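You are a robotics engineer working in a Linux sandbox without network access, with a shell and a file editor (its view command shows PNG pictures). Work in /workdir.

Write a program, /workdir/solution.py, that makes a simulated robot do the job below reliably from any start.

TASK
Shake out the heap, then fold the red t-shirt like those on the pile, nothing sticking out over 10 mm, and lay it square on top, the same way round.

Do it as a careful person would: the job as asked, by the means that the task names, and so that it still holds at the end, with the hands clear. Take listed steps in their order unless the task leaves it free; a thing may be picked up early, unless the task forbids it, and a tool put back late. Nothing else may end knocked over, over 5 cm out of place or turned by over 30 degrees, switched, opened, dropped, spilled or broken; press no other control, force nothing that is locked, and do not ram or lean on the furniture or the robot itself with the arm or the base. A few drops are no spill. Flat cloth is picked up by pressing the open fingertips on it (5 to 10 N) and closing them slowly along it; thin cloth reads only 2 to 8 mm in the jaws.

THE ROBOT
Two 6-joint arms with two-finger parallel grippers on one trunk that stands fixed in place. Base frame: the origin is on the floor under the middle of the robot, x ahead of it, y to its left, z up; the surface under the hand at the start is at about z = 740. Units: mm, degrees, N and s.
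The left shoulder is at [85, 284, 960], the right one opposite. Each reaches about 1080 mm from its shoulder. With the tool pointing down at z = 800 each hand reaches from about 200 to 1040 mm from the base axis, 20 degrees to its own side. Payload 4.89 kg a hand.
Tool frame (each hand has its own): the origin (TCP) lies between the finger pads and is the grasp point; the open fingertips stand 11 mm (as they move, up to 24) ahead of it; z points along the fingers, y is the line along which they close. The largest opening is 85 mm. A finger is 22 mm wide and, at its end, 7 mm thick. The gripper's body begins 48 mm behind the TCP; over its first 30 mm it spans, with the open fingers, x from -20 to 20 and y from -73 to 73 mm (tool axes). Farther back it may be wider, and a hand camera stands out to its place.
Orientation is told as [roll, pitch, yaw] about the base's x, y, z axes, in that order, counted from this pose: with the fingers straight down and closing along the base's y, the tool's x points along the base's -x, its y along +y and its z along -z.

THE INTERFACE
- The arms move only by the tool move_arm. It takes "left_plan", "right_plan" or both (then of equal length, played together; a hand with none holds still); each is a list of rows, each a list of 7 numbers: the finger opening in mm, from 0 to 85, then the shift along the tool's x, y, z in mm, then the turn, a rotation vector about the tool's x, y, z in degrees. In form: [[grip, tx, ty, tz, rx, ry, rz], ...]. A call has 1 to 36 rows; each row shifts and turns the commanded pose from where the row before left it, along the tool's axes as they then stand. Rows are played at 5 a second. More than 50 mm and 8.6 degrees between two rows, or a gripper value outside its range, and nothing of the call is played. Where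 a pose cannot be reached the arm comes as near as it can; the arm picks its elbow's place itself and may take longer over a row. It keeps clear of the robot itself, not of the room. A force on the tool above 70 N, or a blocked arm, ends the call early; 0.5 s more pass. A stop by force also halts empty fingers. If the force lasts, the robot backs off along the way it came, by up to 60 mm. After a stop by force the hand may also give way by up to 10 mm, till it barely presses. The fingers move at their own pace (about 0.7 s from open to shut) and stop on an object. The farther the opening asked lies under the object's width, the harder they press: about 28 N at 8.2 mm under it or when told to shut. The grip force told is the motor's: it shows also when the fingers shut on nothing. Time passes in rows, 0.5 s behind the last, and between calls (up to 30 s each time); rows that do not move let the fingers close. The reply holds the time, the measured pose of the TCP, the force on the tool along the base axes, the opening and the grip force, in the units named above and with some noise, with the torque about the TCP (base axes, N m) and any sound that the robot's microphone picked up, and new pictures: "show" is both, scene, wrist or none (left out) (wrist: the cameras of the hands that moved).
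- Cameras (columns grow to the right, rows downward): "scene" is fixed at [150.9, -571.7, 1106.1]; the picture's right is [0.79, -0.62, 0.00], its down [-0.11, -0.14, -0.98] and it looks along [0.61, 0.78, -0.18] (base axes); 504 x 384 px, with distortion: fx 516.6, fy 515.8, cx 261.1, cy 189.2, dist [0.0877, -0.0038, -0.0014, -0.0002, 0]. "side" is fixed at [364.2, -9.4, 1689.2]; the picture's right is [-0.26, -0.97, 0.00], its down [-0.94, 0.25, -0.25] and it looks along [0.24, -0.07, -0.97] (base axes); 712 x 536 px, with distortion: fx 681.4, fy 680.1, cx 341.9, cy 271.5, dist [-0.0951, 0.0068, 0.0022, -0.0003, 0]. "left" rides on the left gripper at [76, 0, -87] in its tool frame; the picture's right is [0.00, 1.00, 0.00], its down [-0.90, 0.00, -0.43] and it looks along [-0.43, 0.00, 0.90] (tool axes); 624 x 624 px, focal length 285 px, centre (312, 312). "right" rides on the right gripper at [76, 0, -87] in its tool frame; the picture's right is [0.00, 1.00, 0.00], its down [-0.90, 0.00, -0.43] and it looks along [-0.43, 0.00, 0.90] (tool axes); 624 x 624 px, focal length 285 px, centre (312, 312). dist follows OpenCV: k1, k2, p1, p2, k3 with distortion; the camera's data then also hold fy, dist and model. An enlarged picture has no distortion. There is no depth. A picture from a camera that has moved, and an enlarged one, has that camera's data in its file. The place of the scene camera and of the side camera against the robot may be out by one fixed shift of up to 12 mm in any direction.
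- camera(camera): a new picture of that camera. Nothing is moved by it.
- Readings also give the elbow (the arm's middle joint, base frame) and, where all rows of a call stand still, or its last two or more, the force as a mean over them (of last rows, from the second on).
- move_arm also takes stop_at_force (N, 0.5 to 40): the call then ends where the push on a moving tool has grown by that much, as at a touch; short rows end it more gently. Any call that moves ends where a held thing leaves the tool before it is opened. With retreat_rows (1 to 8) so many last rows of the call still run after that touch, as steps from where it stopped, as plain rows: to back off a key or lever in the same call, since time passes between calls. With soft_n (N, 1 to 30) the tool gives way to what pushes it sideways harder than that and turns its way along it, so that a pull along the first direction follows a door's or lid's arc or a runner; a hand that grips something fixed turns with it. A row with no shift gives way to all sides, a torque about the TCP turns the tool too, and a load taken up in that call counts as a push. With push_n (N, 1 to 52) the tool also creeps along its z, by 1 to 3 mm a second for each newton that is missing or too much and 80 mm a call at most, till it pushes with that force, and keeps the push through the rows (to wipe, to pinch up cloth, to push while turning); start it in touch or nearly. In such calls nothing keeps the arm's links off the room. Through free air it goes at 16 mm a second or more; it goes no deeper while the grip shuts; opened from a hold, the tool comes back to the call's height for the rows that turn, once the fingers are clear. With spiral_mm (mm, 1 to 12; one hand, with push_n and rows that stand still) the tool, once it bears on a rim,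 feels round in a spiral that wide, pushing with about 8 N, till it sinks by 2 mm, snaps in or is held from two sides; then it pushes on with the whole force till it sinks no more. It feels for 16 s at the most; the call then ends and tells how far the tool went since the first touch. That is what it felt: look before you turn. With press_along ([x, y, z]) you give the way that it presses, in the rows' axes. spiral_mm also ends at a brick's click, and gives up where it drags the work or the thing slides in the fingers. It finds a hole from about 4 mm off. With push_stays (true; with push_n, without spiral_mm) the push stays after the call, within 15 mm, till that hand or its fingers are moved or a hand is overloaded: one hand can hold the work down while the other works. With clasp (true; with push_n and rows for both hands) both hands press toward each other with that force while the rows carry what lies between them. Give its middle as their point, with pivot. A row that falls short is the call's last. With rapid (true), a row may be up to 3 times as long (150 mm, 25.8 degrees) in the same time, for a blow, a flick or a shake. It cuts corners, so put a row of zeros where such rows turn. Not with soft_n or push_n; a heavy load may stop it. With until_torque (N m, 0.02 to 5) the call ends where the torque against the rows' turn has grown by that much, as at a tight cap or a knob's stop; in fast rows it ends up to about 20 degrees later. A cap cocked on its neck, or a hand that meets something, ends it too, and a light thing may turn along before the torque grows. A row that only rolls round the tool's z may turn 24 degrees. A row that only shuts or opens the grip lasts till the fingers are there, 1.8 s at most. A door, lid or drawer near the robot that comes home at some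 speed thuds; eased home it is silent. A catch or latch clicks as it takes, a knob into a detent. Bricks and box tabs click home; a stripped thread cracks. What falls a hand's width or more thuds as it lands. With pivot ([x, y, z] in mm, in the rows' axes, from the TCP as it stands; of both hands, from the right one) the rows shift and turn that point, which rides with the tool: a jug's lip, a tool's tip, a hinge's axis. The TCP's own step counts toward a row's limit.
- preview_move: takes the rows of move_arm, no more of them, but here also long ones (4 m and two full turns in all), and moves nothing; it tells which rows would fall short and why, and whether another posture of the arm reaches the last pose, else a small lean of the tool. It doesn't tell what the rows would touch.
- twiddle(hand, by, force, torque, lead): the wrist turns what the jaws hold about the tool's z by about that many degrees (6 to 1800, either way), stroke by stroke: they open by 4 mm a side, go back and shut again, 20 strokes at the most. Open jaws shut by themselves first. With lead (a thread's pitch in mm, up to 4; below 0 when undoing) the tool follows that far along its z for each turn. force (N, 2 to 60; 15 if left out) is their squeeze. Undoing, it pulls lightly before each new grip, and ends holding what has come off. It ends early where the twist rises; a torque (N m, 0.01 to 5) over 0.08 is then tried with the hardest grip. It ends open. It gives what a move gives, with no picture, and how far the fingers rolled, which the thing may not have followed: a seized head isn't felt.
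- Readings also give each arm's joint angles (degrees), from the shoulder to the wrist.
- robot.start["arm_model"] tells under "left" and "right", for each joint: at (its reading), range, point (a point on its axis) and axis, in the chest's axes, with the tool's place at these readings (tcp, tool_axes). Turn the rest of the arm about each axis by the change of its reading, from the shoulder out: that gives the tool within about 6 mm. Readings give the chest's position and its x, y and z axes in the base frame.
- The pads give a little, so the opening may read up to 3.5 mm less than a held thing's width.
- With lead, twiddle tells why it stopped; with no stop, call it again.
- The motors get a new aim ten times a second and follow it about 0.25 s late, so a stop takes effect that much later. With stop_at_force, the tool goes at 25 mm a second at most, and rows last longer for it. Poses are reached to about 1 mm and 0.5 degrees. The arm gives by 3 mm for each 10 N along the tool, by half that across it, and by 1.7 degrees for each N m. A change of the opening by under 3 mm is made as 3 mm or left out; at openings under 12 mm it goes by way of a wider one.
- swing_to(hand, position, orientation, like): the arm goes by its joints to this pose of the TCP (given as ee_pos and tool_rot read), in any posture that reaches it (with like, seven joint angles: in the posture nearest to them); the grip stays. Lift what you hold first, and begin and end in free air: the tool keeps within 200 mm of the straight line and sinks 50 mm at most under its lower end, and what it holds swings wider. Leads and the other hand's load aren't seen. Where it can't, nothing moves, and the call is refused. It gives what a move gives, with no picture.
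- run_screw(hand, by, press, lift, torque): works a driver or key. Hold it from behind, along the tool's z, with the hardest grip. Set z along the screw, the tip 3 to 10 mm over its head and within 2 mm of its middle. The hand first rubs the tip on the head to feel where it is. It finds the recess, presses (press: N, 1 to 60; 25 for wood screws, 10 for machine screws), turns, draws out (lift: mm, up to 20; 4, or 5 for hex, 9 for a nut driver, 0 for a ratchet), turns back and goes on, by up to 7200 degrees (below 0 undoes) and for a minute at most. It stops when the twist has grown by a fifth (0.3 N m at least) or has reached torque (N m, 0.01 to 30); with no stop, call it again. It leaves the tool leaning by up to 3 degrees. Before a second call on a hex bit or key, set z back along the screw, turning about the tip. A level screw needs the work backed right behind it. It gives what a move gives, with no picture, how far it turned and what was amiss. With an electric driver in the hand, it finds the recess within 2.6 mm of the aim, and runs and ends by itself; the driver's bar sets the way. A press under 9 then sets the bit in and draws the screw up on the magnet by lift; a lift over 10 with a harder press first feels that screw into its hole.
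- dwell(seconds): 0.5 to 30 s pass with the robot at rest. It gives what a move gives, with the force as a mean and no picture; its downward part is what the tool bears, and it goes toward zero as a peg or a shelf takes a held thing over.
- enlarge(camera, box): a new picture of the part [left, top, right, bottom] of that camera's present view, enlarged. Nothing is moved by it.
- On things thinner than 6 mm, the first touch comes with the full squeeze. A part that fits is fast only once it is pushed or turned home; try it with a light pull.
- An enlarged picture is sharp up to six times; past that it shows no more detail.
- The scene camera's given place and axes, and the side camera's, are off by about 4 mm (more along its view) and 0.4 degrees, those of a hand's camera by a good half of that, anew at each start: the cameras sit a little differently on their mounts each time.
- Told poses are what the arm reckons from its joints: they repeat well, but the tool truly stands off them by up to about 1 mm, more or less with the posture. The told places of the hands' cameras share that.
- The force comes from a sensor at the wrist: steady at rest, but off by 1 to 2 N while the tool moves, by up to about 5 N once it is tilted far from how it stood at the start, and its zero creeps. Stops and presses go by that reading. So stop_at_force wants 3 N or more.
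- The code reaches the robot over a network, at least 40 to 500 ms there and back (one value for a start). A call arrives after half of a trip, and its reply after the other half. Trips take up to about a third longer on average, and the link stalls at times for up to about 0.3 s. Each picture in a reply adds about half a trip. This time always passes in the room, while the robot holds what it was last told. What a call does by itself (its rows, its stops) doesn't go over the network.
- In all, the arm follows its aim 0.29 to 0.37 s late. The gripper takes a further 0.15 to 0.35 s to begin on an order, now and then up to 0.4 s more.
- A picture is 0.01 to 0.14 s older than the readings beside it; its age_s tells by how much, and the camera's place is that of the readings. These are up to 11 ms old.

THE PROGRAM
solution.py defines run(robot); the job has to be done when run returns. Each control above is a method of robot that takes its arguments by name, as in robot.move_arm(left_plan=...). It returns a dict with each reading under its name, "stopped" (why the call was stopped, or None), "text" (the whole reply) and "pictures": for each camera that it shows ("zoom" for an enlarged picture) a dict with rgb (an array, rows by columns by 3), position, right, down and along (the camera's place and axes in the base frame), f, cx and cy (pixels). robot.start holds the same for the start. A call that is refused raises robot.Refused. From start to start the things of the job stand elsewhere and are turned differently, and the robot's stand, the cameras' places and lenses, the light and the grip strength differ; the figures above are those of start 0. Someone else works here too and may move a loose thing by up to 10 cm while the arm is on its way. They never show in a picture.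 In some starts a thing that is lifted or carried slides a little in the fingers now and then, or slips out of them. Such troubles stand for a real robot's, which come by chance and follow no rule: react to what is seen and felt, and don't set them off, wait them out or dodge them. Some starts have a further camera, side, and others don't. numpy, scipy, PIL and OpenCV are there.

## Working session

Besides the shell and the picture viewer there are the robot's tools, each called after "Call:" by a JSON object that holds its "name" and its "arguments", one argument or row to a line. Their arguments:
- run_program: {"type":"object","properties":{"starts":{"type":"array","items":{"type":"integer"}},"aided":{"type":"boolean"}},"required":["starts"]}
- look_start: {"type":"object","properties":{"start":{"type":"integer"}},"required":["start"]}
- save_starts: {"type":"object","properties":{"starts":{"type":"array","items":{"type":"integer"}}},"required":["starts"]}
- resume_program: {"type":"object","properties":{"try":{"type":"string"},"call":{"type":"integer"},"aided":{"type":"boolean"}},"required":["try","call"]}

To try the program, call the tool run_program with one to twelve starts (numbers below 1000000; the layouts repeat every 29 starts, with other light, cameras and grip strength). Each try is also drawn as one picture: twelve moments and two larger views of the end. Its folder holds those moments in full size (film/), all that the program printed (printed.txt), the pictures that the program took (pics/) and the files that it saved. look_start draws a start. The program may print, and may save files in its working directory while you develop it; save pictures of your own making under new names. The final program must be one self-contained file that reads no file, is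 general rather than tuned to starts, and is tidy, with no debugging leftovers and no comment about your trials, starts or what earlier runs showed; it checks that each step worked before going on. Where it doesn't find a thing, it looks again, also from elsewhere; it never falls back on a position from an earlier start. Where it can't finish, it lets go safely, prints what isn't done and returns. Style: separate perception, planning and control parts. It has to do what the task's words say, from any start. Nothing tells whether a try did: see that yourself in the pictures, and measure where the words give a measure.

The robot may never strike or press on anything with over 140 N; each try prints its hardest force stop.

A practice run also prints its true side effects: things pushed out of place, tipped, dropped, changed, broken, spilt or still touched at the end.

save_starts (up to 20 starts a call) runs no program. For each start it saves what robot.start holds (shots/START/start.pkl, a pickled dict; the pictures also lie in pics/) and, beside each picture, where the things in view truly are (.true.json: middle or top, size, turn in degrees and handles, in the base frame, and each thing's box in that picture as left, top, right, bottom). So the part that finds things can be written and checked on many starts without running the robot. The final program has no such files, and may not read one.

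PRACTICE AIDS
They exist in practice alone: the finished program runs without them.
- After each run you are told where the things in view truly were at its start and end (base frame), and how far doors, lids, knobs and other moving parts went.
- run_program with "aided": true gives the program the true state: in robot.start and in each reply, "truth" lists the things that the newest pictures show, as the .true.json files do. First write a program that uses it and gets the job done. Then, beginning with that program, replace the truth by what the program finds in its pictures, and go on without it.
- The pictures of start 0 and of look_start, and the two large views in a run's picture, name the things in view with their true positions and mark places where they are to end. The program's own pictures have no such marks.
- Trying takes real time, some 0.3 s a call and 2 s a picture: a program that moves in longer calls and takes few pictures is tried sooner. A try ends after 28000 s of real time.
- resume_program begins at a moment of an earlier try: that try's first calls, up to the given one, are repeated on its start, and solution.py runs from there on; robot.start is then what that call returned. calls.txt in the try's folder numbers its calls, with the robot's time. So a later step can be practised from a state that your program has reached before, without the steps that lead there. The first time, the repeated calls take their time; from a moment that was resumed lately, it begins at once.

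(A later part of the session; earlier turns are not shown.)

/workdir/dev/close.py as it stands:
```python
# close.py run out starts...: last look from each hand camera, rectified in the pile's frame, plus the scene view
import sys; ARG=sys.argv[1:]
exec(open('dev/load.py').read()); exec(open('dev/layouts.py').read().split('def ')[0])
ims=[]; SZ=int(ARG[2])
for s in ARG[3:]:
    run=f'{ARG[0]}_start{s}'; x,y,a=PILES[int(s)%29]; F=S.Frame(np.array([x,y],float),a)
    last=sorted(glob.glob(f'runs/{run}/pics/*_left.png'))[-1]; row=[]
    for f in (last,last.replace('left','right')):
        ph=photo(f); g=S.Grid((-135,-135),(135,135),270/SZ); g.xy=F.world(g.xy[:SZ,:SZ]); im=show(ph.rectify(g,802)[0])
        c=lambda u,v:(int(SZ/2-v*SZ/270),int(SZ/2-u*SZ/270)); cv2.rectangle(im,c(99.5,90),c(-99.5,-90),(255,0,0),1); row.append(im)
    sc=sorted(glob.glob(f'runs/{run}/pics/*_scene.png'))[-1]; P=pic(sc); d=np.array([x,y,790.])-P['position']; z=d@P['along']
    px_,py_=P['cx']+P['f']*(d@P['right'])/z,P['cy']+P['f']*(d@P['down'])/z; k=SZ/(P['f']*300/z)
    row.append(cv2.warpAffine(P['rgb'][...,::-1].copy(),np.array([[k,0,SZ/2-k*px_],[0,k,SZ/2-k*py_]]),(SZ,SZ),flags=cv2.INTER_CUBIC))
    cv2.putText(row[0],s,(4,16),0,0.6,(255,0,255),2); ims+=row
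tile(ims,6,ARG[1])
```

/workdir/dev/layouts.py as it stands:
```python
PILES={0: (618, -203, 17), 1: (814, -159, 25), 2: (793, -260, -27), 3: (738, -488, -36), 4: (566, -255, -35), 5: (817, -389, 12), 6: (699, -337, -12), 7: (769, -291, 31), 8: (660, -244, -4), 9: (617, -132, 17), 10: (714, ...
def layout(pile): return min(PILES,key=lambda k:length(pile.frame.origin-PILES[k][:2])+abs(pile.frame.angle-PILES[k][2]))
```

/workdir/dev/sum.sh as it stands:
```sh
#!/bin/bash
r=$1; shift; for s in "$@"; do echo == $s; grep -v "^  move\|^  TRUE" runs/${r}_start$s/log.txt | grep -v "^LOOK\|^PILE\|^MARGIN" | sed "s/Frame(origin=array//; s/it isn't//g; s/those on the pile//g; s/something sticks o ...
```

Call:
{"name": "run_program", "arguments": {
  "starts": [177,180,200,202,174,178,183,184,186,188,190,201],
  "aided": true
}}

```text
start 177: the program ran to its end; ended at 129 s after 44 calls; force stops 0; side effects: none; picture: runs/034_start177/film.png
truly, at the start (base frame, mm): patched red t-shirt middle [847.0, -238.0, 763.0], its own corners (two of the hem, then the upper outer ends) [[759.0, -261.0, 742.0], [831.0, -317.0, 755.0], [906.0, -324.0, 751.0], [809.0, -138.0, 741.0]], the middle of its top edge [955.0, -268.0, 755.0], 24% lying open; pink chalk shaker middle [532.0, 150.0, 760.0], turned -90.0 degrees; green button tube middle [598.0, 188.0, 762.0], turned -90.0 degrees; blue darning wool middle [532.0, 225.0, 761.0], turned -90.0 degrees; folded yellow t-shirt middle [738.0, -488.0, 770.0], turned -126.0 degrees; folded blue t-shirt middle [739.0, -484.0, 750.0], turned -128.0 degrees; long divider middle [745.0, 118.0, 757.0], turned -180.0 degrees; short divider middle [745.0, 83.0, 757.0], turned -180.0 degrees; short divider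 middle [745.0, 153.0, 757.0], turned -180.0 degrees; long divider middle [745.0, 188.0, 757.0], turned -180.0 degrees; divider holder middle [745.0, 153.0, 746.0], turned -90.0 degrees; short divider middle [745.0, 223.0, 757.0], turned -180.0 degrees
truly, at the end (base frame, mm): patched red t-shirt middle [685.0, -145.0, 746.0], its own corners (two of the hem, then the upper outer ends) [[870.0, -81.0, 757.0], [899.0, -226.0, 751.0], [641.0, -299.0, 741.0], [598.0, -95.0, 759.0]], the middle of its top edge [508.0, -150.0, 742.0], 71% lying open; folded yellow t-shirt middle [738.0, -488.0, 770.0], turned -126.0 degrees; folded blue t-shirt middle [739.0, -484.0, 750.0], turned -128.0 degrees; short divider middle [745.0, 83.0, 757.0], turned -180.0 degrees; long divider middle [745.0, 118.0, 757.0], turned -180.0 degrees; short divider middle [745.0, 153.0, 757.0], turned -180.0 degrees; divider holder middle [745.0, 153.0, 746.0], turned -90.0 degrees
Not done: the shirt isn't folded: a hand fell short of its goal.

start 180: the program ran to its end; ended at 196 s after 65 calls; force stops 0; side effects: none; picture: runs/034_start180/film.png
truly, at the start (base frame, mm): patched red t-shirt middle [777.0, -67.0, 763.0], its own corners (two of the hem, then the upper outer ends) [[686.0, -69.0, 742.0], [744.0, -140.0, 755.0], [815.0, -164.0, 751.0], [763.0, 39.0, 741.0]], the middle of its top edge [876.0, -121.0, 755.0], 24% lying open; folded yellow t-shirt middle [699.0, -337.0, 770.0], turned -102.0 degrees; folded blue t-shirt middle [703.0, -333.0, 750.0], turned -104.0 degrees; short divider middle [645.0, 283.0, 757.0], turned -180.0 degrees; pink chalk shaker middle [432.0, 350.0, 760.0], turned -90.0 degrees; green button tube middle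 [498.0, 387.0, 762.0], turned -90.0 degrees; long divider middle [645.0, 318.0, 757.0], turned -180.0 degrees; short divider middle [645.0, 353.0, 757.0], turned -180.0 degrees; divider holder middle [645.0, 353.0, 746.0], turned -90.0 degrees; long divider middle [645.0, 388.0, 757.0], turned -180.0 degrees; blue darning wool middle [432.0, 425.0, 761.0], turned -90.0 degrees; short divider middle [645.0, 423.0, 757.0], turned -180.0 degrees
truly, at the end (base frame, mm): patched red t-shirt middle [699.0, -337.0, 796.0], its own corners (two of the hem, then the upper outer ends) [[795.0, -303.0, 786.0], [758.0, -382.0, 789.0], [702.0, -409.0, 805.0], [747.0, -292.0, 803.0]], the middle of its top edge [792.0, -361.0, 782.0], 28% lying open; green button tube middle [498.0, 387.0, 762.0], turned -90.0 degrees; blue darning wool middle [432.0, 425.0, 761.0], turned -90.0 degrees; pink chalk shaker middle [432.0, 350.0, 760.0], turned -90.0 degrees; long divider middle [645.0, 388.0, 757.0], turned -180.0 degrees; short divider middle [645.0, 423.0, 757.0], turned -180.0 degrees; short divider middle [645.0, 353.0, 757.0], turned -180.0 degrees; long divider middle [645.0, 318.0, 757.0], turned -180.0 degrees; divider holder middle [645.0, 353.0, 746.0], turned -90.0 degrees; short divider middle [645.0, 283.0, 757.0], turned -180.0 degrees; folded yellow t-shirt middle [699.0, -337.0, 770.0], turned -102.0 degrees
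The shirt lies folded on the pile.

start 200: the program ran to its end; ended at 211 s after 66 calls; force stops 0; side effects: none; picture: runs/034_start200/film.png
truly, at the start (base frame, mm): patched red t-shirt middle [791.0, -71.0, 763.0], its own corners (two of the hem, then the upper outer ends) [[702.0, -87.0, 742.0], [769.0, -148.0, 755.0], [843.0, -161.0, 751.0], [761.0, 32.0, 741.0]], the middle of its top edge [897.0, -109.0, 755.0], 24% lying open; short divider middle [645.0, 283.0, 757.0], turned -180.0 degrees; pink chalk shaker middle [432.0, 350.0, 760.0], turned -90.0 degrees; long divider middle [645.0, 318.0, 757.0], turned -180.0 degrees; green button tube middle [498.0, 388.0, 762.0], turned -90.0 degrees; short divider middle [645.0, 353.0, 757.0], turned -180.0 degrees; folded yellow t-shirt middle [805.0, -303.0, 770.0], turned -121.0 degrees; divider holder middle [645.0, 353.0, 746.0], turned -90.0 degrees; long divider middle [645.0, 388.0, 757.0], turned -180.0 degrees; blue darning wool middle [432.0, 425.0, 761.0], turned -90.0 degrees; folded blue t-shirt middle [807.0, -298.0, 750.0], turned -124.0 degrees; short divider middle [645.0, 423.0, 757.0], turned -180.0 degrees; number four slice middle [705.0, -599.0, 749.0], turned -180.0 degrees; number two slice middle [825.0, -601.0, 749.0], turned -180.0 degrees
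truly, at the end (base frame, mm): patched red t-shirt middle [804.0, -299.0, 794.0], its own corners (two of the hem, then the upper outer ends) [[902.0, -300.0, 786.0], [850.0, -375.0, 786.0], [800.0, -343.0, 794.0], [856.0, -277.0, 790.0]], the middle of its top edge [887.0, -361.0, 780.0], 29% lying open; green button tube middle [498.0, 388.0, 762.0], turned -90.0 degrees; blue darning wool middle [432.0, 425.0, 761.0], turned -90.0 degrees; pink chalk shaker middle [432.0, 350.0, 760.0], turned -90.0 degrees; long divider middle [645.0, 388.0, 757.0], turned -180.0 degrees; short divider middle [645.0, 423.0, 757.0], turned -180.0 degrees; short divider middle [645.0, 353.0, 757.0], turned -180.0 degrees; long divider middle [645.0, 318.0, 757.0], turned -180.0 degrees; divider holder middle [645.0, 353.0, 746.0], turned -90.0 degrees; short divider middle [645.0, 283.0, 757.0], turned -180.0 degrees
The shirt lies folded on the pile.

start 202: the program ran to its end; ended at 218 s after 67 calls; force stops 0; side effects: none; picture: runs/034_start202/film.png
truly, at the start (base frame, mm): patched red t-shirt middle [761.0, -69.0, 763.0], its own corners (two of the hem, then the upper outer ends) [[671.0, -54.0, 742.0], [715.0, -134.0, 755.0], [780.0, -171.0, 751.0], [767.0, 39.0, 741.0]], the middle of its top edge [848.0, -140.0, 755.0], 24% lying open; folded yellow t-shirt middle [757.0, -364.0, 770.0], turned -91.0 degrees; folded blue t-shirt middle [762.0, -359.0, 750.0], turned -93.0 degrees; short divider middle [645.0, 183.0, 757.0], turned -180.0 degrees; long divider middle [645.0, 218.0, 757.0], turned -180.0 degrees; short divider middle [645.0, 253.0, 757.0], turned -180.0 degrees; pink chalk shaker middle [432.0, 250.0, 760.0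], turned -90.0 degrees; green button tube middle [498.0, 287.0, 762.0], turned -90.0 degrees; divider holder middle [645.0, 253.0, 746.0], turned -90.0 degrees; long divider middle [645.0, 288.0, 757.0], turned -180.0 degrees; short divider middle [645.0, 323.0, 757.0], turned -180.0 degrees; blue darning wool middle [432.0, 325.0, 761.0], turned -90.0 degrees; number four slice middle [705.0, -700.0, 749.0], turned -180.0 degrees; number two slice middle [825.0, -701.0, 749.0], turned -180.0 degrees
truly, at the end (base frame, mm): patched red t-shirt middle [747.0, -363.0, 797.0], its own corners (two of the hem, then the upper outer ends) [[837.0, -314.0, 788.0], [819.0, -402.0, 794.0], [799.0, -405.0, 797.0], [788.0, -292.0, 794.0]], the middle of its top edge [846.0, -381.0, 782.0], 27% lying open; blue darning wool middle [432.0, 325.0, 761.0], turned -90.0 degrees; green button tube middle [498.0, 287.0, 762.0], turned -90.0 degrees; pink chalk shaker middle [432.0, 250.0, 760.0], turned -90.0 degrees; short divider middle [645.0, 323.0, 757.0], turned -180.0 degrees; long divider middle [645.0, 288.0, 757.0], turned -180.0 degrees; short divider middle [645.0, 253.0, 757.0], turned -180.0 degrees
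The shirt lies folded on the pile.

start 174: the program ran to its end; ended at 259 s after 83 calls; force stops 0; side effects: none; picture: runs/034_start174/film.png
truly, at the start (base frame, mm): patched red t-shirt middle [722.0, 109.0, 763.0], its own corners (two of the hem, then the upper outer ends) [[643.0, 63.0, 742.0], [728.0, 29.0, 755.0], [802.0, 42.0, 751.0], [658.0, 195.0, 741.0]], the middle of its top edge [835.0, 109.0, 755.0], 24% lying open; folded yellow t-shirt middle [618.0, -203.0, 770.0], turned -73.0 degrees; folded blue t-shirt middle [621.0, -193.0, 750.0], turned -76.0 degrees; short divider middle [545.0, 383.0, 757.0], turned -180.0 degrees; long divider middle [545.0, 418.0, 757.0], turned -180.0 degrees; short divider middle [545.0, 453.0, 757.0], turned -180.0 degrees; divider holder middle [545.0, 453.0, 746.0], turned -90.0 degrees; long divider middle [545.0, 488.0, 757.0], turned -180.0 degrees; short divider middle [545.0, 523.0, 757.0], turned -180.0 degrees; green button tube middle [398.0, 487.0, 762.0], turned -90.0 degrees; pink chalk shaker middle [332.0, 450.0, 760.0], turned -90.0 degrees; number four slice middle [605.0, -500.0, 749.0], turned -180.0 degrees; blue darning wool middle [332.0, 525.0, 761.0], turned -90.0 degrees
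truly, at the end (base frame, mm): patched red t-shirt middle [612.0, -210.0, 794.0], its own corners (two of the hem, then the upper outer ends) [[679.0, -140.0, 786.0], [672.0, -225.0, 782.0], [686.0, -267.0, 789.0], [615.0, -149.0, 791.0]], the middle of its top edge [702.0, -176.0, 781.0], 28% lying open; short divider middle [545.0, 383.0, 757.0], turned -180.0 degrees; long divider middle [545.0, 418.0, 757.0], turned -180.0 degrees; short divider middle [545.0, 453.0, 757.0], turned -180.0 degrees; long divider middle [545.0, 488.0, 757.0], turned -180.0 degrees; divider holder middle [545.0, 453.0, 746.0], turned -90.0 degrees; short divider middle [545.0, 523.0, 757.0], turned -180.0 degrees; pink chalk shaker middle [332.0, 450.0, 760.0], turned -90.0 degrees; blue darning wool middle [332.0, 525.0, 761.0], turned -90.0 degrees; number four slice middle [605.0, -500.0, 749.0], turned -180.0 degrees; folded yellow t-shirt middle [609.0, -208.0, 770.0], turned -74.0 degrees
The shirt lies folded on the pile.

start 178: the program ran to its end; ended at 290 s after 91 calls; force stops 0; side effects: none; picture: runs/034_start178/film.png
truly, at the start (base frame, mm): patched red t-shirt middle [653.0, 1.0, 763.0], its own corners (two of the hem, then the upper outer ends) [[562.0, 13.0, 742.0], [608.0, -66.0, 755.0], [675.0, -101.0, 751.0], [654.0, 109.0, 741.0]], the middle of its top edge [742.0, -67.0, 755.0], 24% lying open; folded yellow t-shirt middle [565.0, -255.0, 770.0], turned -126.0 degrees; short divider middle [495.0, 283.0, 757.0], turned -180.0 degrees; folded blue t-shirt middle [566.0, -251.0, 750.0], turned -128.0 degrees; long divider middle [495.0, 318.0, 757.0], turned -180.0 degrees; short divider middle [495.0, 353.0, 757.0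], turned -180.0 degrees; divider holder middle [495.0, 353.0, 746.0], turned -90.0 degrees; long divider middle [495.0, 388.0, 757.0], turned -180.0 degrees; short divider middle [495.0, 423.0, 757.0], turned -180.0 degrees; green button tube middle [348.0, 387.0, 762.0], turned -90.0 degrees; pink chalk shaker middle [282.0, 350.0, 760.0], turned -90.0 degrees; leaflet middle [749.0, 575.0, 873.0], turned -90.0 degrees; number two slice middle [675.0, -601.0, 749.0], turned -180.0 degrees; hem plate middle [778.0, -610.0, 744.0], turned 90.0 degrees; number four slice middle [555.0, -600.0, 749.0], turned -180.0 degrees
truly, at the end (base frame, mm): patched red t-shirt middle [618.0, 15.0, 755.0], its own corners (two of the hem, then the upper outer ends) [[537.0, 81.0, 747.0], [493.0, -45.0, 742.0], [462.0, 3.0, 741.0], [756.0, 77.0, 751.0]], the middle of its top edge [595.0, 88.0, 742.0], 38% lying open; long divider middle [495.0, 388.0, 757.0], turned -180.0 degrees; short divider middle [495.0, 423.0, 757.0], turned -180.0 degrees; short divider middle [495.0, 353.0, 757.0], turned -180.0 degrees; long divider middle [495.0, 318.0, 757.0], turned -180.0 degrees; divider holder middle [495.0, 353.0, 746.0], turned -90.0 degrees; short divider middle [495.0, 283.0, 757.0], turned -180.0 degrees; green button tube middle [348.0, 387.0, 762.0], turned -90.0 degrees; folded yellow t-shirt middle [565.0, -255.0, 770.0], turned -126.0 degrees; folded blue t-shirt middle [566.0, -251.0, 750.0], turned -128.0 degrees; pink chalk shaker middle [282.0, 350.0, 760.0], turned -90.0 degrees; number four slice middle [555.0, -600.0, 749.0], turned -180.0 degrees; leaflet middle [749.0, 575.0, 873.0], turned -90.0 degrees
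Not done: the shirt isn't shaken out: it doesn't come to lie flat.

start 183: the program ran to its end; ended at 216 s after 70 calls; force stops 0; side effects: none; picture: runs/034_start183/film.png
truly, at the start (base frame, mm): patched red t-shirt middle [677.0, 174.0, 763.0], its own corners (two of the hem, then the upper outer ends) [[599.0, 127.0, 742.0], [685.0, 94.0, 755.0], [758.0, 109.0, 751.0], [612.0, 259.0, 741.0]], the middle of its top edge [790.0, 177.0, 755.0], 24% lying open; short divider middle [545.0, 483.0, 757.0], turned -180.0 degrees; long divider middle [545.0, 518.0, 757.0], turned -180.0 degrees; folded yellow t-shirt middle [617.0, -132.0, 770.0], turned -73.0 degrees; short divider middle [545.0, 553.0, 757.0], turned -180.0 degrees; divider holder middle [545.0, 553.0, 746.0], turned -90.0 degrees; long divider middle [545.0, 588.0, 757.0], turned -180.0 degrees; green button tube middle [398.0, 588.0, 762.0], turned -90.0 degrees; folded blue t-shirt middle [621.0, -122.0, 750.0], turned -76.0 degrees; pink chalk shaker middle [332.0, 550.0, 760.0], turned -90.0 degrees; short divider middle [545.0, 623.0, 757.0], turned -180.0 degrees; blue darning wool middle [332.0, 625.0, 761.0], turned -90.0 degrees; number four slice middle [605.0, -399.0, 749.0], turned -180.0 degrees
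truly, at the end (base frame, mm): patched red t-shirt middle [611.0, -133.0, 796.0], its own corners (two of the hem, then the upper outer ends) [[670.0, -72.0, 789.0], [690.0, -159.0, 788.0], [662.0, -148.0, 785.0], [629.0, -49.0, 797.0]], the middle of its top edge [716.0, -111.0, 781.0], 29% lying open; short divider middle [545.0, 483.0, 757.0], turned -180.0 degrees; long divider middle [545.0, 518.0, 757.0], turned -180.0 degrees; number four slice middle [605.0, -399.0, 749.0], turned -180.0 degrees; short divider middle [545.0, 553.0, 757.0], turned -180.0 degrees; number three slice middle [605.0, -486.0, 749.0], turned -180.0 degrees; divider holder middle [545.0, 553.0, 746.0], turned -90.0 degrees; green button tube middle [398.0, 588.0, 762.0], turned -90.0 degrees; long divider middle [545.0, 588.0, 757.0], turned -180.0 degrees; pink chalk shaker middle [332.0, 550.0, 760.0], turned -90.0 degrees
The shirt lies folded on the pile.

start 184: the program ran to its end; ended at 216 s after 71 calls; force stops 0; side effects: none; picture: runs/034_start184/film.png
truly, at the start (base frame, mm): patched red t-shirt middle [609.0, -108.0, 763.0], its own corners (two of the hem, then the upper outer ends) [[520.0, -91.0, 742.0], [561.0, -173.0, 755.0], [625.0, -209.0, 751.0], [618.0, -1.0, 741.0]], the middle of its top edge [694.0, -182.0, 755.0], 24% lying open; short divider middle [495.0, 233.0, 757.0], turned -180.0 degrees; folded yellow t-shirt middle [714.0, -298.0, 770.0], turned -88.0 degrees; long divider middle [495.0, 268.0, 757.0], turned -180.0 degrees; short divider middle [495.0, 303.0, 757.0], turned -180.0 degrees; folded blue t-shirt middle [720.0, -292.0, 750.0], turned -91.0 degrees; divider holder middle [495.0, 303.0, 746.0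], turned -90.0 degrees; long divider middle [495.0, 338.0, 757.0], turned -180.0 degrees; short divider middle [495.0, 373.0, 757.0], turned -180.0 degrees; green button tube middle [348.0, 338.0, 762.0], turned -90.0 degrees; pink chalk shaker middle [282.0, 300.0, 760.0], turned -90.0 degrees; blue darning wool middle [282.0, 375.0, 761.0], turned -90.0 degrees
truly, at the end (base frame, mm): patched red t-shirt middle [705.0, -303.0, 795.0], its own corners (two of the hem, then the upper outer ends) [[790.0, -257.0, 789.0], [784.0, -328.0, 788.0], [751.0, -337.0, 797.0], [737.0, -252.0, 800.0]], the middle of its top edge [802.0, -318.0, 782.0], 27% lying open; short divider middle [495.0, 373.0, 757.0], turned -180.0 degrees; long divider middle [495.0, 338.0, 757.0], turned -180.0 degrees; short divider middle [495.0, 303.0, 757.0], turned -180.0 degrees; long divider middle [495.0, 268.0, 757.0], turned -180.0 degrees; green button tube middle [348.0, 338.0, 762.0], turned -90.0 degrees; divider holder middle [495.0, 303.0, 746.0], turned -90.0 degrees; short divider middle [495.0, 233.0, 757.0], turned -180.0 degrees; blue darning wool middle [282.0, 375.0, 761.0], turned -90.0 degrees; leaflet middle [748.0, 525.0, 873.0], turned -90.0 degrees; pink chalk shaker middle [282.0, 300.0, 760.0], turned -90.0 degrees
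The shirt lies folded on the pile.

start 186: the program ran to its end; ended at 204 s after 64 calls; force stops 0; side effects: none; picture: runs/034_start186/film.png
truly, at the start (base frame, mm): patched red t-shirt middle [606.0, -90.0, 763.0], its own corners (two of the hem, then the upper outer ends) [[521.0, -123.0, 742.0], [599.0, -171.0, 755.0], [674.0, -169.0, 751.0], [556.0, 5.0, 741.0]], the middle of its top edge [717.0, -108.0, 755.0], 24% lying open; short divider middle [495.0, 233.0, 757.0], turned -180.0 degrees; long divider middle [495.0, 268.0, 757.0], turned -180.0 degrees; short divider middle [495.0, 303.0, 757.0], turned -180.0 degrees; folded yellow t-shirt middle [602.0, -345.0, 770.0], turned -61.0 degrees; divider holder middle [495.0, 303.0, 746.0], turned -90.0 degrees; long divider middle [495.0, 338.0, 757.0], turned -180.0 degrees; folded blue t-shirt middle [603.0, -338.0, 750.0], turned -63.0 degrees; short divider middle [495.0, 373.0, 757.0], turned -180.0 degrees; green button tube middle [348.0, 337.0, 762.0], turned -90.0 degrees; leaflet middle [749.0, 525.0, 873.0], turned -90.0 degrees
truly, at the end (base frame, mm): patched red t-shirt middle [596.0, -351.0, 797.0], its own corners (two of the hem, then the upper outer ends) [[638.0, -279.0, 786.0], [675.0, -388.0, 790.0], [661.0, -381.0, 792.0], [618.0, -301.0, 790.0]], the middle of its top edge [688.0, -300.0, 782.0], 28% lying open; short divider middle [495.0, 373.0, 757.0], turned -180.0 degrees; long divider middle [495.0, 338.0, 757.0], turned -180.0 degrees; folded yellow t-shirt middle [602.0, -345.0, 770.0], turned -61.0 degrees; short divider middle [495.0, 303.0, 757.0], turned -180.0 degrees; long divider middle [495.0, 268.0, 757.0], turned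 -180.0 degrees; green button tube middle [348.0, 337.0, 762.0], turned -90.0 degrees; divider holder middle [495.0, 303.0, 746.0], turned -90.0 degrees; folded blue t-shirt middle [603.0, -338.0, 750.0], turned -63.0 degrees; short divider middle [495.0, 233.0, 757.0], turned -180.0 degrees; leaflet middle [749.0, 525.0, 873.0], turned -90.0 degrees
The shirt lies folded on the pile.

start 188: the program ran to its end; ended at 283 s after 87 calls; force stops 0; side effects: none; picture: runs/034_start188/film.png
truly, at the start (base frame, mm): patched red t-shirt middle [634.0, -43.0, 763.0], its own corners (two of the hem, then the upper outer ends) [[559.0, -95.0, 742.0], [646.0, -123.0, 755.0], [718.0, -104.0, 751.0], [564.0, 38.0, 741.0]], the middle of its top edge [746.0, -35.0, 755.0], 24% lying open; folded yellow t-shirt middle [754.0, -336.0, 770.0], turned -61.0 degrees; folded blue t-shirt middle [755.0, -329.0, 750.0], turned -63.0 degrees; short divider middle [495.0, 233.0, 757.0], turned -180.0 degrees; long divider middle [495.0, 268.0, 757.0], turned -180.0 degrees; short divider middle [495.0, 303.0, 757.0], turned -180.0 degrees; divider holder middle [495.0, 303.0, 746.0], turned -90.0 degrees; long divider middle [495.0, 338.0, 757.0], turned -180.0 degrees; number four slice middle [555.0, -650.0, 749.0], turned -180.0 degrees; number two slice middle [675.0, -651.0, 749.0], turned -180.0 degrees; short divider middle [495.0, 373.0, 757.0], turned -180.0 degrees; hem plate middle [778.0, -660.0, 744.0], turned 90.0 degrees; green button tube middle [348.0, 337.0, 762.0], turned -90.0 degrees; number three slice middle [555.0, -736.0, 749.0], turned -180.0 degrees; number eight slice middle [675.0, -733.0, 749.0], turned -180.0 degrees
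truly, at the end (base frame, mm): patched red t-shirt middle [445.0, -30.0, 746.0], its own corners (two of the hem, then the upper outer ends) [[604.0, -173.0, 745.0], [594.0, 113.0, 753.0], [392.0, 191.0, 748.0], [377.0, -239.0, 741.0]], the middle of its top edge [482.0, -29.0, 746.0], 67% lying open; short divider middle [495.0, 373.0, 757.0], turned -180.0 degrees; long divider middle [495.0, 338.0, 757.0], turned -180.0 degrees; short divider middle [495.0, 303.0, 757.0], turned -180.0 degrees; green button tube middle [348.0, 337.0, 762.0], turned -90.0 degrees; long divider middle [495.0, 268.0, 757.0], turned -180.0 degrees; divider holder middle [495.0, 303.0, 746.0], turned -90.0 degrees; short divider middle [495.0, 233.0, 757.0], turned -180.0 degrees; blue darning wool middle [282.0, 375.0, 761.0], turned -90.0 degrees; leaflet middle [749.0, 525.0, 873.0], turned -90.0 degrees; pink chalk shaker middle [282.0, 300.0, 760.0], turned -90.0 degrees
Not done: the shirt isn't shaken out: it doesn't come to lie flat.

start 190: the program ran to its end; ended at 185 s after 65 calls; force stops 0; side effects: none; picture: runs/034_start190/film.png
truly, at the start (base frame, mm): patched red t-shirt middle [789.0, -52.0, 763.0], its own corners (two of the hem, then the upper outer ends) [[713.0, -103.0, 742.0], [800.0, -132.0, 755.0], [873.0, -114.0, 751.0], [719.0, 30.0, 741.0]], the middle of its top edge [901.0, -44.0, 755.0], 24% lying open; folded yellow t-shirt middle [709.0, -272.0, 770.0], turned -91.0 degrees; folded blue t-shirt middle [715.0, -267.0, 750.0], turned -93.0 degrees; short divider middle [695.0, 233.0, 757.0], turned -180.0 degrees; long divider middle [695.0, 268.0, 757.0], turned -180.0 degrees; green button tube middle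 [548.0, 337.0, 762.0], turned -90.0 degrees; short divider middle [695.0, 303.0, 757.0], turned -180.0 degrees; pink chalk shaker middle [482.0, 300.0, 760.0], turned -90.0 degrees; long divider middle [695.0, 338.0, 757.0], turned -180.0 degrees; divider holder middle [695.0, 303.0, 746.0], turned -90.0 degrees; short divider middle [695.0, 373.0, 757.0], turned -180.0 degrees; blue darning wool middle [482.0, 375.0, 761.0], turned -90.0 degrees; number four slice middle [755.0, -650.0, 749.0], turned -180.0 degrees; number two slice middle [875.0, -651.0, 749.0], turned -180.0 degrees; number three slice middle [755.0, -736.0, 749.0], turned -180.0 degrees
truly, at the end (base frame, mm): patched red t-shirt middle [707.0, -273.0, 795.0], its own corners (two of the hem, then the upper outer ends) [[790.0, -257.0, 790.0], [781.0, -318.0, 789.0], [722.0, -315.0, 791.0], [723.0, -232.0, 797.0]], the middle of its top edge [804.0, -278.0, 782.0], 27% lying open; blue darning wool middle [482.0, 375.0, 761.0], turned -90.0 degrees; green button tube middle [548.0, 337.0, 762.0], turned -90.0 degrees; pink chalk shaker middle [482.0, 300.0, 760.0], turned -90.0 degrees; short divider middle [695.0, 373.0, 757.0], turned -180.0 degrees; long divider middle [695.0, 338.0, 757.0], turned -180.0 degrees
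The shirt lies folded on the pile.

start 201: the program ran to its end; ended at 184 s after 65 calls; force stops 0; side effects: none; picture: runs/034_start201/film.png
truly, at the start (base frame, mm): patched red t-shirt middle [707.0, -58.0, 763.0], its own corners (two of the hem, then the upper outer ends) [[616.0, -58.0, 742.0], [672.0, -131.0, 755.0], [743.0, -156.0, 751.0], [695.0, 49.0, 741.0]], the middle of its top edge [805.0, -114.0, 755.0], 24% lying open; folded yellow t-shirt middle [727.0, -259.0, 770.0], turned -95.0 degrees; folded blue t-shirt middle [732.0, -255.0, 750.0], turned -97.0 degrees; short divider middle [595.0, 283.0, 757.0], turned -180.0 degrees; long divider middle [595.0, 318.0, 757.0], turned -180.0 degrees; number four slice middle [655.0, -600.0, 749.0], turned -180.0 degrees; short divider middle [595.0, 353.0, 757.0], turned -180.0 degrees; number two slice middle [775.0, -601.0, 749.0], turned -180.0 degrees; divider holder middle [595.0, 353.0, 746.0], turned -90.0 degrees; long divider middle [595.0, 388.0, 757.0], turned -180.0 degrees; short divider middle [595.0, 423.0, 757.0], turned -180.0 degrees; hem plate middle [878.0, -610.0, 744.0], turned 90.0 degrees; green button tube middle [448.0, 387.0, 762.0], turned -90.0 degrees; number three slice middle [655.0, -686.0, 749.0], turned -180.0 degrees; number eight slice middle [775.0, -683.0, 749.0], turned -180.0 degrees; pink chalk shaker middle [382.0, 350.0, 760.0], turned -90.0 degrees
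truly, at the end (base frame, mm): patched red t-shirt middle [719.0, -260.0, 796.0], its own corners (two of the hem, then the upper outer ends) [[806.0, -243.0, 788.0], [802.0, -326.0, 786.0], [751.0, -298.0, 809.0], [743.0, -191.0, 792.0]], the middle of its top edge [816.0, -250.0, 785.0], 28% lying open; green button tube middle [448.0, 387.0, 762.0], turned -90.0 degrees; blue darning wool middle [382.0, 425.0, 761.0], turned -90.0 degrees; pink chalk shaker middle [382.0, 350.0, 760.0], turned -90.0 degrees; long divider middle [595.0, 388.0, 757.0], turned -180.0 degrees; short divider middle [595.0, 423.0, 757.0], turned -180.0 degrees; short divider middle [595.0, 353.0, 757.0], turned -180.0 degrees; long divider middle [595.0, 318.0, 757.0], turned -180.0 degrees; divider holder middle [595.0, 353.0, 746.0], turned -90.0 degrees; short divider middle [595.0, 283.0, 757.0], turned -180.0 degrees
The shirt lies folded on the pile.
```

```bash
cd /workdir && python3 dev/close.py 034 /tmp/c34.png 330 180 200 202 174 183 184 186 190 201; bash dev/sum.sh 034 177 178 188 | cut -c1-220; python3 dev/t38.py 034 | tail -30
```

```text
== 177
single ends hem   MISHAP a hand fell short of its goal
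  MISHAP a hand fell short of its goal
  MISHAP a hand fell short of its goal
  MISHAP a hand fell short of its goal
PRINT Not done: the shirt isn't folded: a hand fell short of its goal.
== 178
single single ends single single ends sleeves sleeves hem hem turn turn single PRINT Not done: the shirt isn't shaken out: it doesn't come to lie flat.
== 188
single single sleeves single single ends single single ends PRINT Not done: the shirt isn't shaken out: it doesn't come to lie flat.
034_start174  first  84  83 | shoulder  83  82 hem  77  76 | opens  19  20 | W 173 -> 189 out 6.6
034_start180  first  80  80 | shoulder  78  92 hem  70  78 | opens  44  21 | W 180 -> 184 out 5.3
034_start183  first  95  86 | shoulder  92  76 hem  83  71 | opens  22  36 | W 181 -> 179 out 3.6
034_start184  first  91  86 | shoulder  89  78 hem  82  72 | opens  32  19 | W 172 -> 180 out 4.9
034_start186  first  79  78 | shoulder  76  87 hem  67  78 | opens  35  52 | W 172 -> 179 out 6.6
034_start190  first  82  80 | shoulder  78  85 hem  72  78 | opens  22  16 | W 172 -> 172 out 5.0
034_start200  first  82  78 | shoulder  80  82 hem  73  75 | opens  36  35 | W 169 -> 182 out 6.7
034_start201  first  82  74 | shoulder  80  83 hem  70  76 | opens  12  53 | W 169 -> 186 out 5.6
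034_start202  first  86  76 | shoulder  84  82 hem  75  72 | opens  43  -1 | W 174 -> 177 out 6.0
[ 84.6  80.2  82.3  83.1  74.2  75.1  29.2  27.9 173.6 180.9   5.6]
[ 5.   3.9  5.1  4.4  5.2  2.7 10.6 16.8  4.   4.8  1. ]
corr hem fold vs opening 0.012997843250820248 [ 0.  25.3]
```

View /tmp/c34.png

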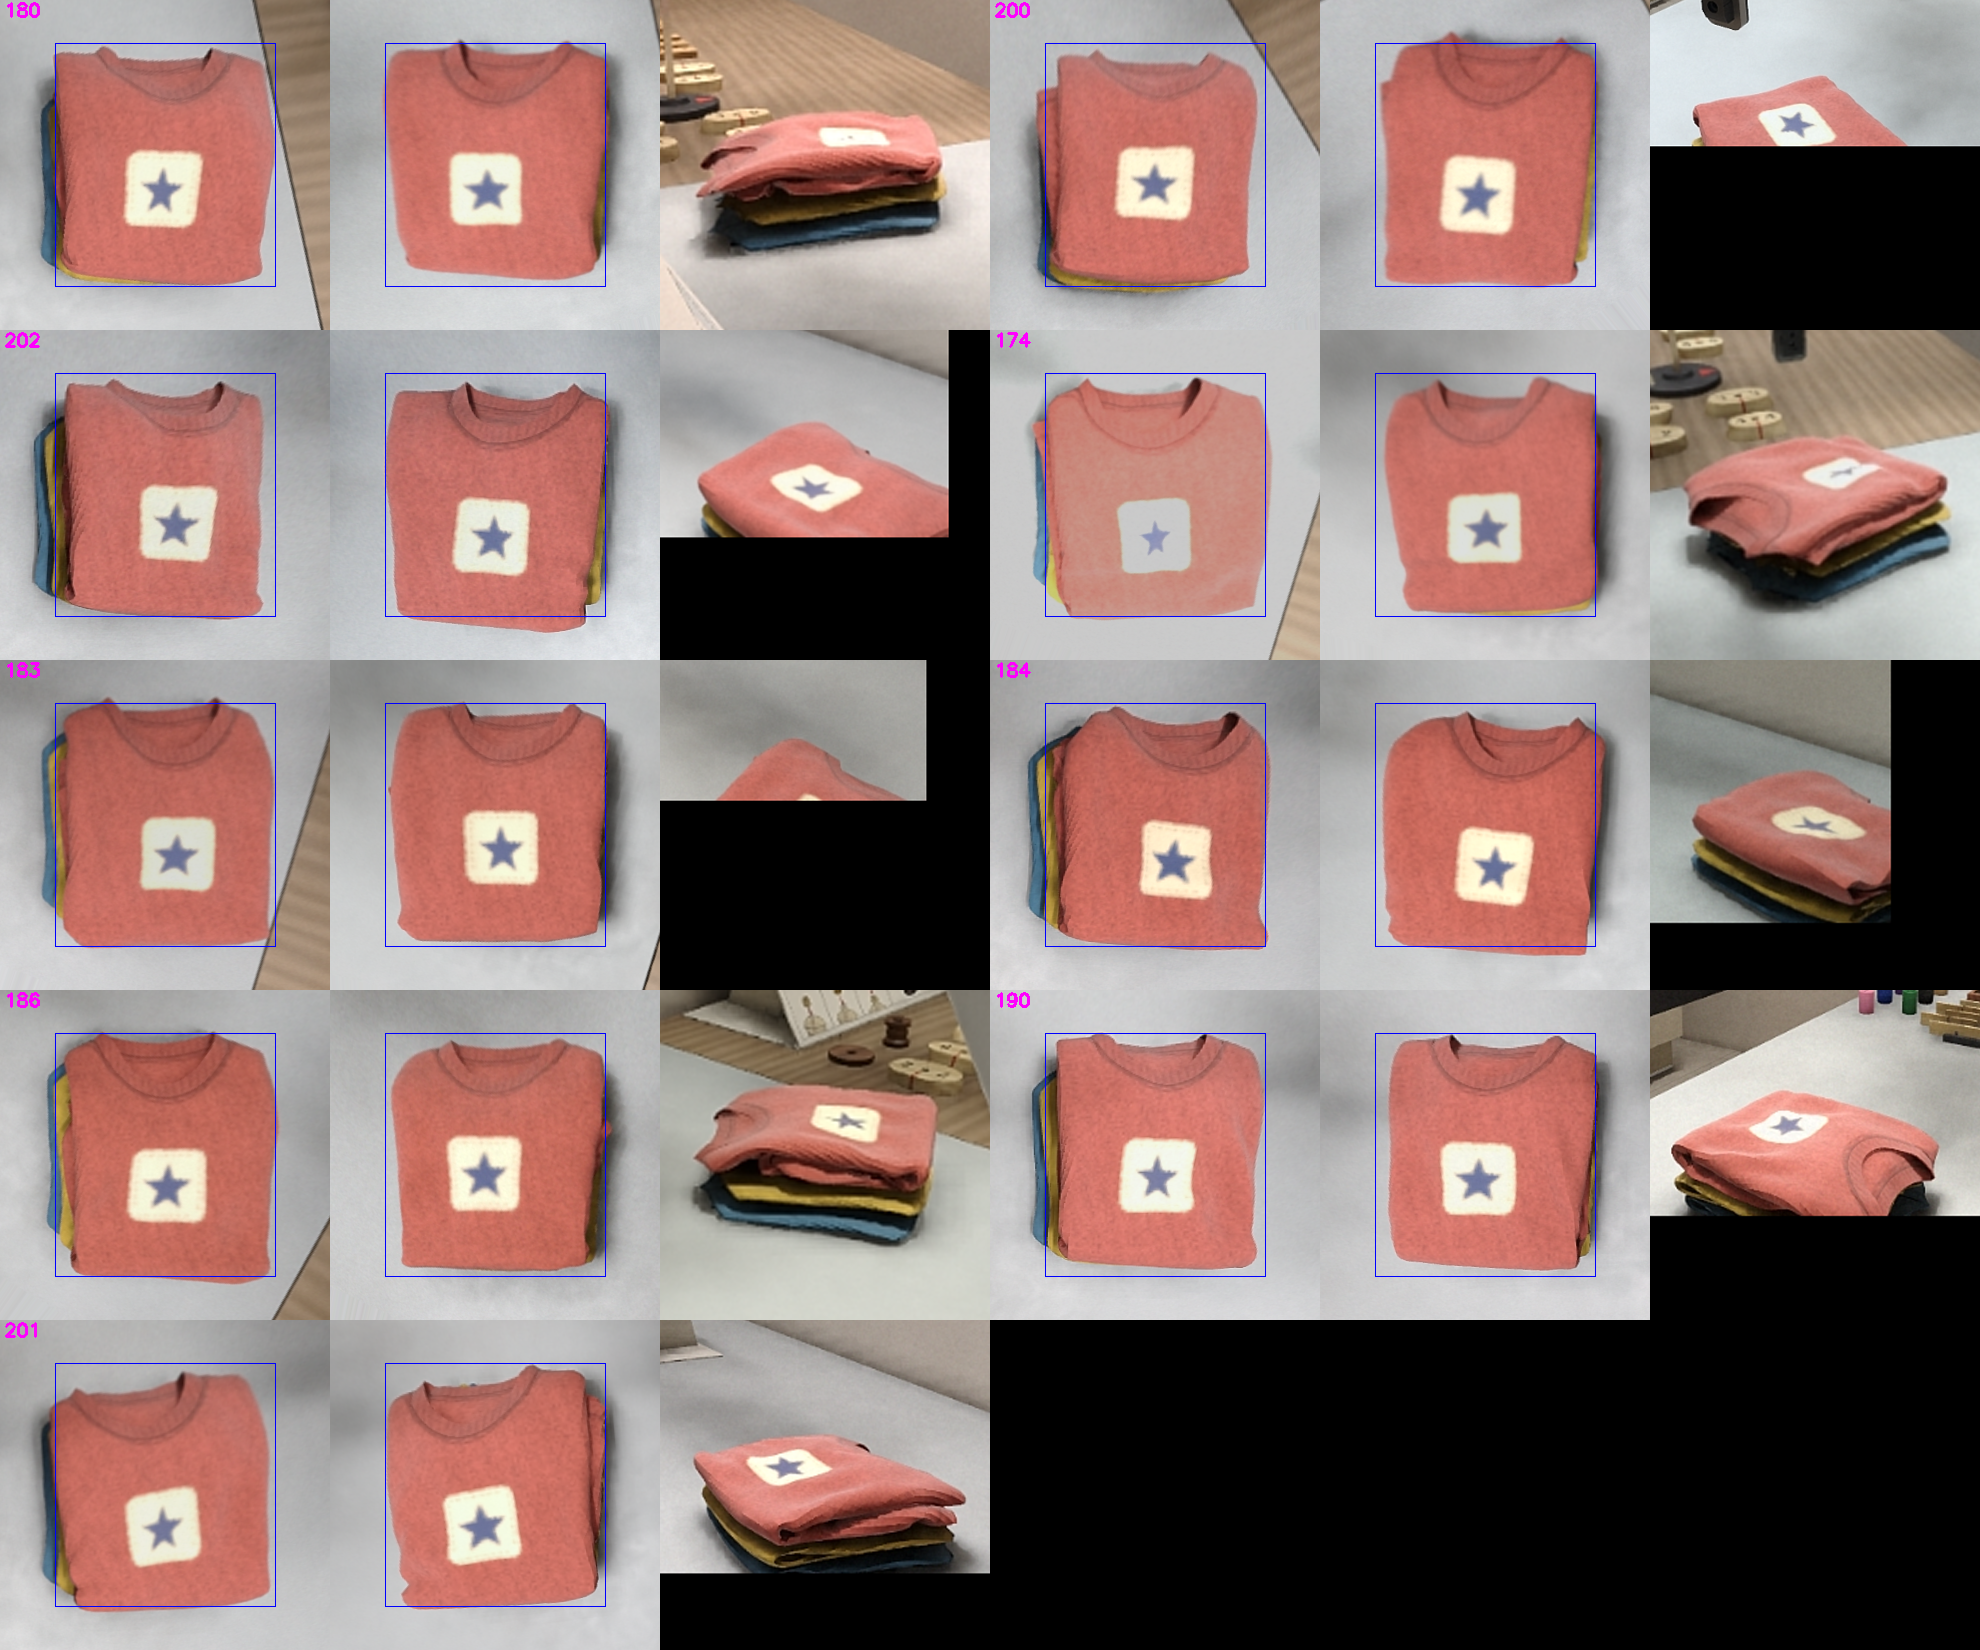

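```bash
cd /workdir && grep -v TRUE runs/034_start177/log.txt | tail -32 | cut -c1-230; tail -8 runs/034_start177/calls.txt | cut -c1-300
```

```text
LOOK 3 area 84581.0 print None
SPREAD hem (['left', 'right'], Frame(origin=array([864., -96.]), angle=10))
  move 13 t 78.0 real 7 l [809, -45, 826] 84 [0, 0] e1 w31.6 [-0.2, 0.7, -0.6] r [785, -301, 825] 84 [0, 0] e1 w32.5 [0.0, 0.1, 0.3]
  move 3 t 79.8 real 3 l [810, -44, 745] 84 [0, 0] e1 w31.6 [0.0, 0.0, -0.1] r [786, -301, 745] 84 [0, 0] e1 w32.5 [0.2, -0.2, 0.3]
  move 4 push_n t 81.4 real 9 l [811, -44, 740] 84 [0, 0] e4 w31.9 [-0.2, 0.7, 7.8] r [786, -301, 741] 84 [0, 0] e4 w32.8 [-0.8, 0.2, 8.6]
  move 1 t 83.0 real 25 l [811, -44, 741] 84 [0, 0] e1 w2.5 [-0.5, 0.1, 9.4] r [786, -301, 742] 84 [0, 0] e1 w2.0 [-1.8, -0.4, 9.7]
  move 11 t 86.1 real 35 l [663, 0, 1156] 100 [0, 0] e6 w2.5 [0.3, 0.3, -1.2] r [706, -255, 1155] 100 [0, 0] e6 w2.0 [0.4, 1.1, -0.2]
  move 8 rapid t 89.0 real 20 l [662, 0, 1156] 100 [0, 0] e0 w2.5 [-0.3, 0.7, -0.3] r [706, -255, 1156] 100 [0, 0] e1 w2.0 [0.0, 0.3, 0.4]
  move 24 t 94.8 real 41 l [841, 32, 755] 100 [12, 8] e1 w2.5 [-0.8, 0.5, -1.0] r [888, -225, 756] 100 [13, 2] e2 w2.0 [0.5, 0.2, 0.3]
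  move 5 t 97.2 real 12 l [847, 36, 835] 100 [11, 8] e1 w26.3 [-0.6, 0.6, -0.4] r [894, -224, 835] 100 [10, 1] e0 w26.0 [0.5, 0.2, 0.3]
  move 15 t 101.1 real 5 l [725, 7, 1109] 0 [0, 2] e2 w85.1 [-0.7, -0.6, -0.7] r [726, -263, 1110] 0 [0, -2] e1 w85.1 [0.4, 0.4, 0.5]
LOOK 4 area 113413.0 print None
  move 12 t 105.3 real 7 l [839, 38, 825] 9 [0, 0] e2 w28.0 [-0.3, -0.1, -0.4] r [550, 23, 825] 9 [0, 0] e1 w27.7 [0.4, 0.2, 0.9]
  move 3 t 106.9 real 6 r [551, 21, 745] 9 [0, 0] e1 w27.7 [0.6, 0.3, 0.8] l [838, 37, 745] 10 [0, 0] e0 w28.0 [0.2, -0.3, -0.2]
  move 4 push_n t 108.6 real 13 r [551, 21, 742] 9 [0, 0] e3 w27.7 [-1.1, -0.4, 7.3] l [838, 36, 741] 10 [0, 0] e5 w28.3 [-0.4, 0.6, 8.8]
  move 1 t 110.2 real 18 r [552, 21, 743] 9 [-1, 0] e1 w2.5 [-0.3, 0.3, 9.0] l [838, 36, 741] 10 [0, 0] e1 w2.5 [0.3, -1.6, 9.1]
  move 12 t 113.4 real 34 r [574, -121, 757] 9 [6, -35] e4 w2.5 [0.5, 0.7, 1.5] l [858, -84, 750] 9 [-15, -10] e7 w2.5 [0.2, -0.1, 0.7]
  move 5 t 115.7 real 10 r [576, -139, 832] 9 [6, -34] e1 w22.4 [0.5, 0.3, 1.2] l [850, -89, 829] 9 [-15, -10] e1 w22.4 [-0.1, -0.5, -0.6]
  move 9 t 118.4 real 3 l [728, 3, 1080] 0 [0, 3] e0 w85.1 [0.0, -0.3, 0.2] r [728, -264, 1079] 0 [0, -3] e0 w85.1 [0.0, 0.2, 0.4]
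LOOK 5 area 86135.0 print None
WIDTH [81, 80, 81, 81, 79, 79, 82, 80, 79, 77, 75] end [388, 387, 392]
WIDTH [105, 138, 168, 179, 177, 157, 139, 138, 137, 136, 137] end [388, 387, 392]
  move 14 t 123.3 real 6 l [606, -299, 831] 8 [0, 0] e9 w28.3 [-0.5, 0.9, 0.0] r [886, -228, 825] 9 [0, 0] e1 w28.3 [0.2, 0.2, 0.4]
  MISHAP a hand fell short of its goal
  move 3 t 124.6 real 1 l [606, -302, 796] 8 [0, 0] e51 w28.3 [-0.6, 0.1, -0.6] r [887, -229, 811] 9 [0, 0] e66 w28.3 [0.3, 0.2, 0.3]
  MISHAP a hand fell short of its goal
  move 19 t 125.8 real 1 l [606, -302, 806] 8 [0, 0] e779 w28.3 [-0.5, -0.2, -1.4] r [886, -229, 831] 9 [0, 0] e527 w28.3 [0.1, 0.1, -0.4]
  MISHAP a hand fell short of its goal
  move 19 t 127.7 real 2 l [606, -302, 814] 8 [0, 0] e776 w85.1 [-0.5, 0.0, -0.7] r [886, -229, 850] 9 [0, 0] e517 w84.8 [0.3, 0.2, 0.0]
  MISHAP a hand fell short of its goal
  move 31 t 129.0 real 2 l [606, -302, 826] 8 [0, 0] e771 w85.1 [0.4, 0.2, -1.4] r [886, -229, 850] 9 [0, 0] e517 w84.8 [0.1, 0.0, 0.3]
PRINT Not done: the shirt isn't folded: a hand fell short of its goal.
37 113.4 s move_arm
38 115.7 s move_arm
39 118.4 s move_arm
40 123.3 s move_arm
41 124.6 s move_arm
42 125.8 s move_arm
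43 127.7 s move_arm
44 129.0 s move_arm
```

```bash
cd /workdir && cat > /tmp/mont.py <<'E'
import sys,glob,cv2,numpy as np
fs=sorted(glob.glob('/workdir/runs/%s/v*.png'%sys.argv[1]))
s=int(sys.argv[3]) if len(sys.argv)>3 else 380
ims=[cv2.resize(cv2.imread(f),(s,s),interpolation=cv2.INTER_AREA) for f in fs]
n=5
while len(ims)%n: ims.append(np.zeros((s,s,3),'u1'))
cv2.imwrite(sys.argv[2],np.vstack([np.hstack(ims[i:i+n]) for i in range(0,len(ims),n)]))
E
python3 /tmp/mont.py 034_start178 /tmp/m178.png; python3 /tmp/mont.py 034_start188 /tmp/m188.png; python3 /tmp/mont.py 034_start174 /tmp/m174.png
```

```text
(no output)
```

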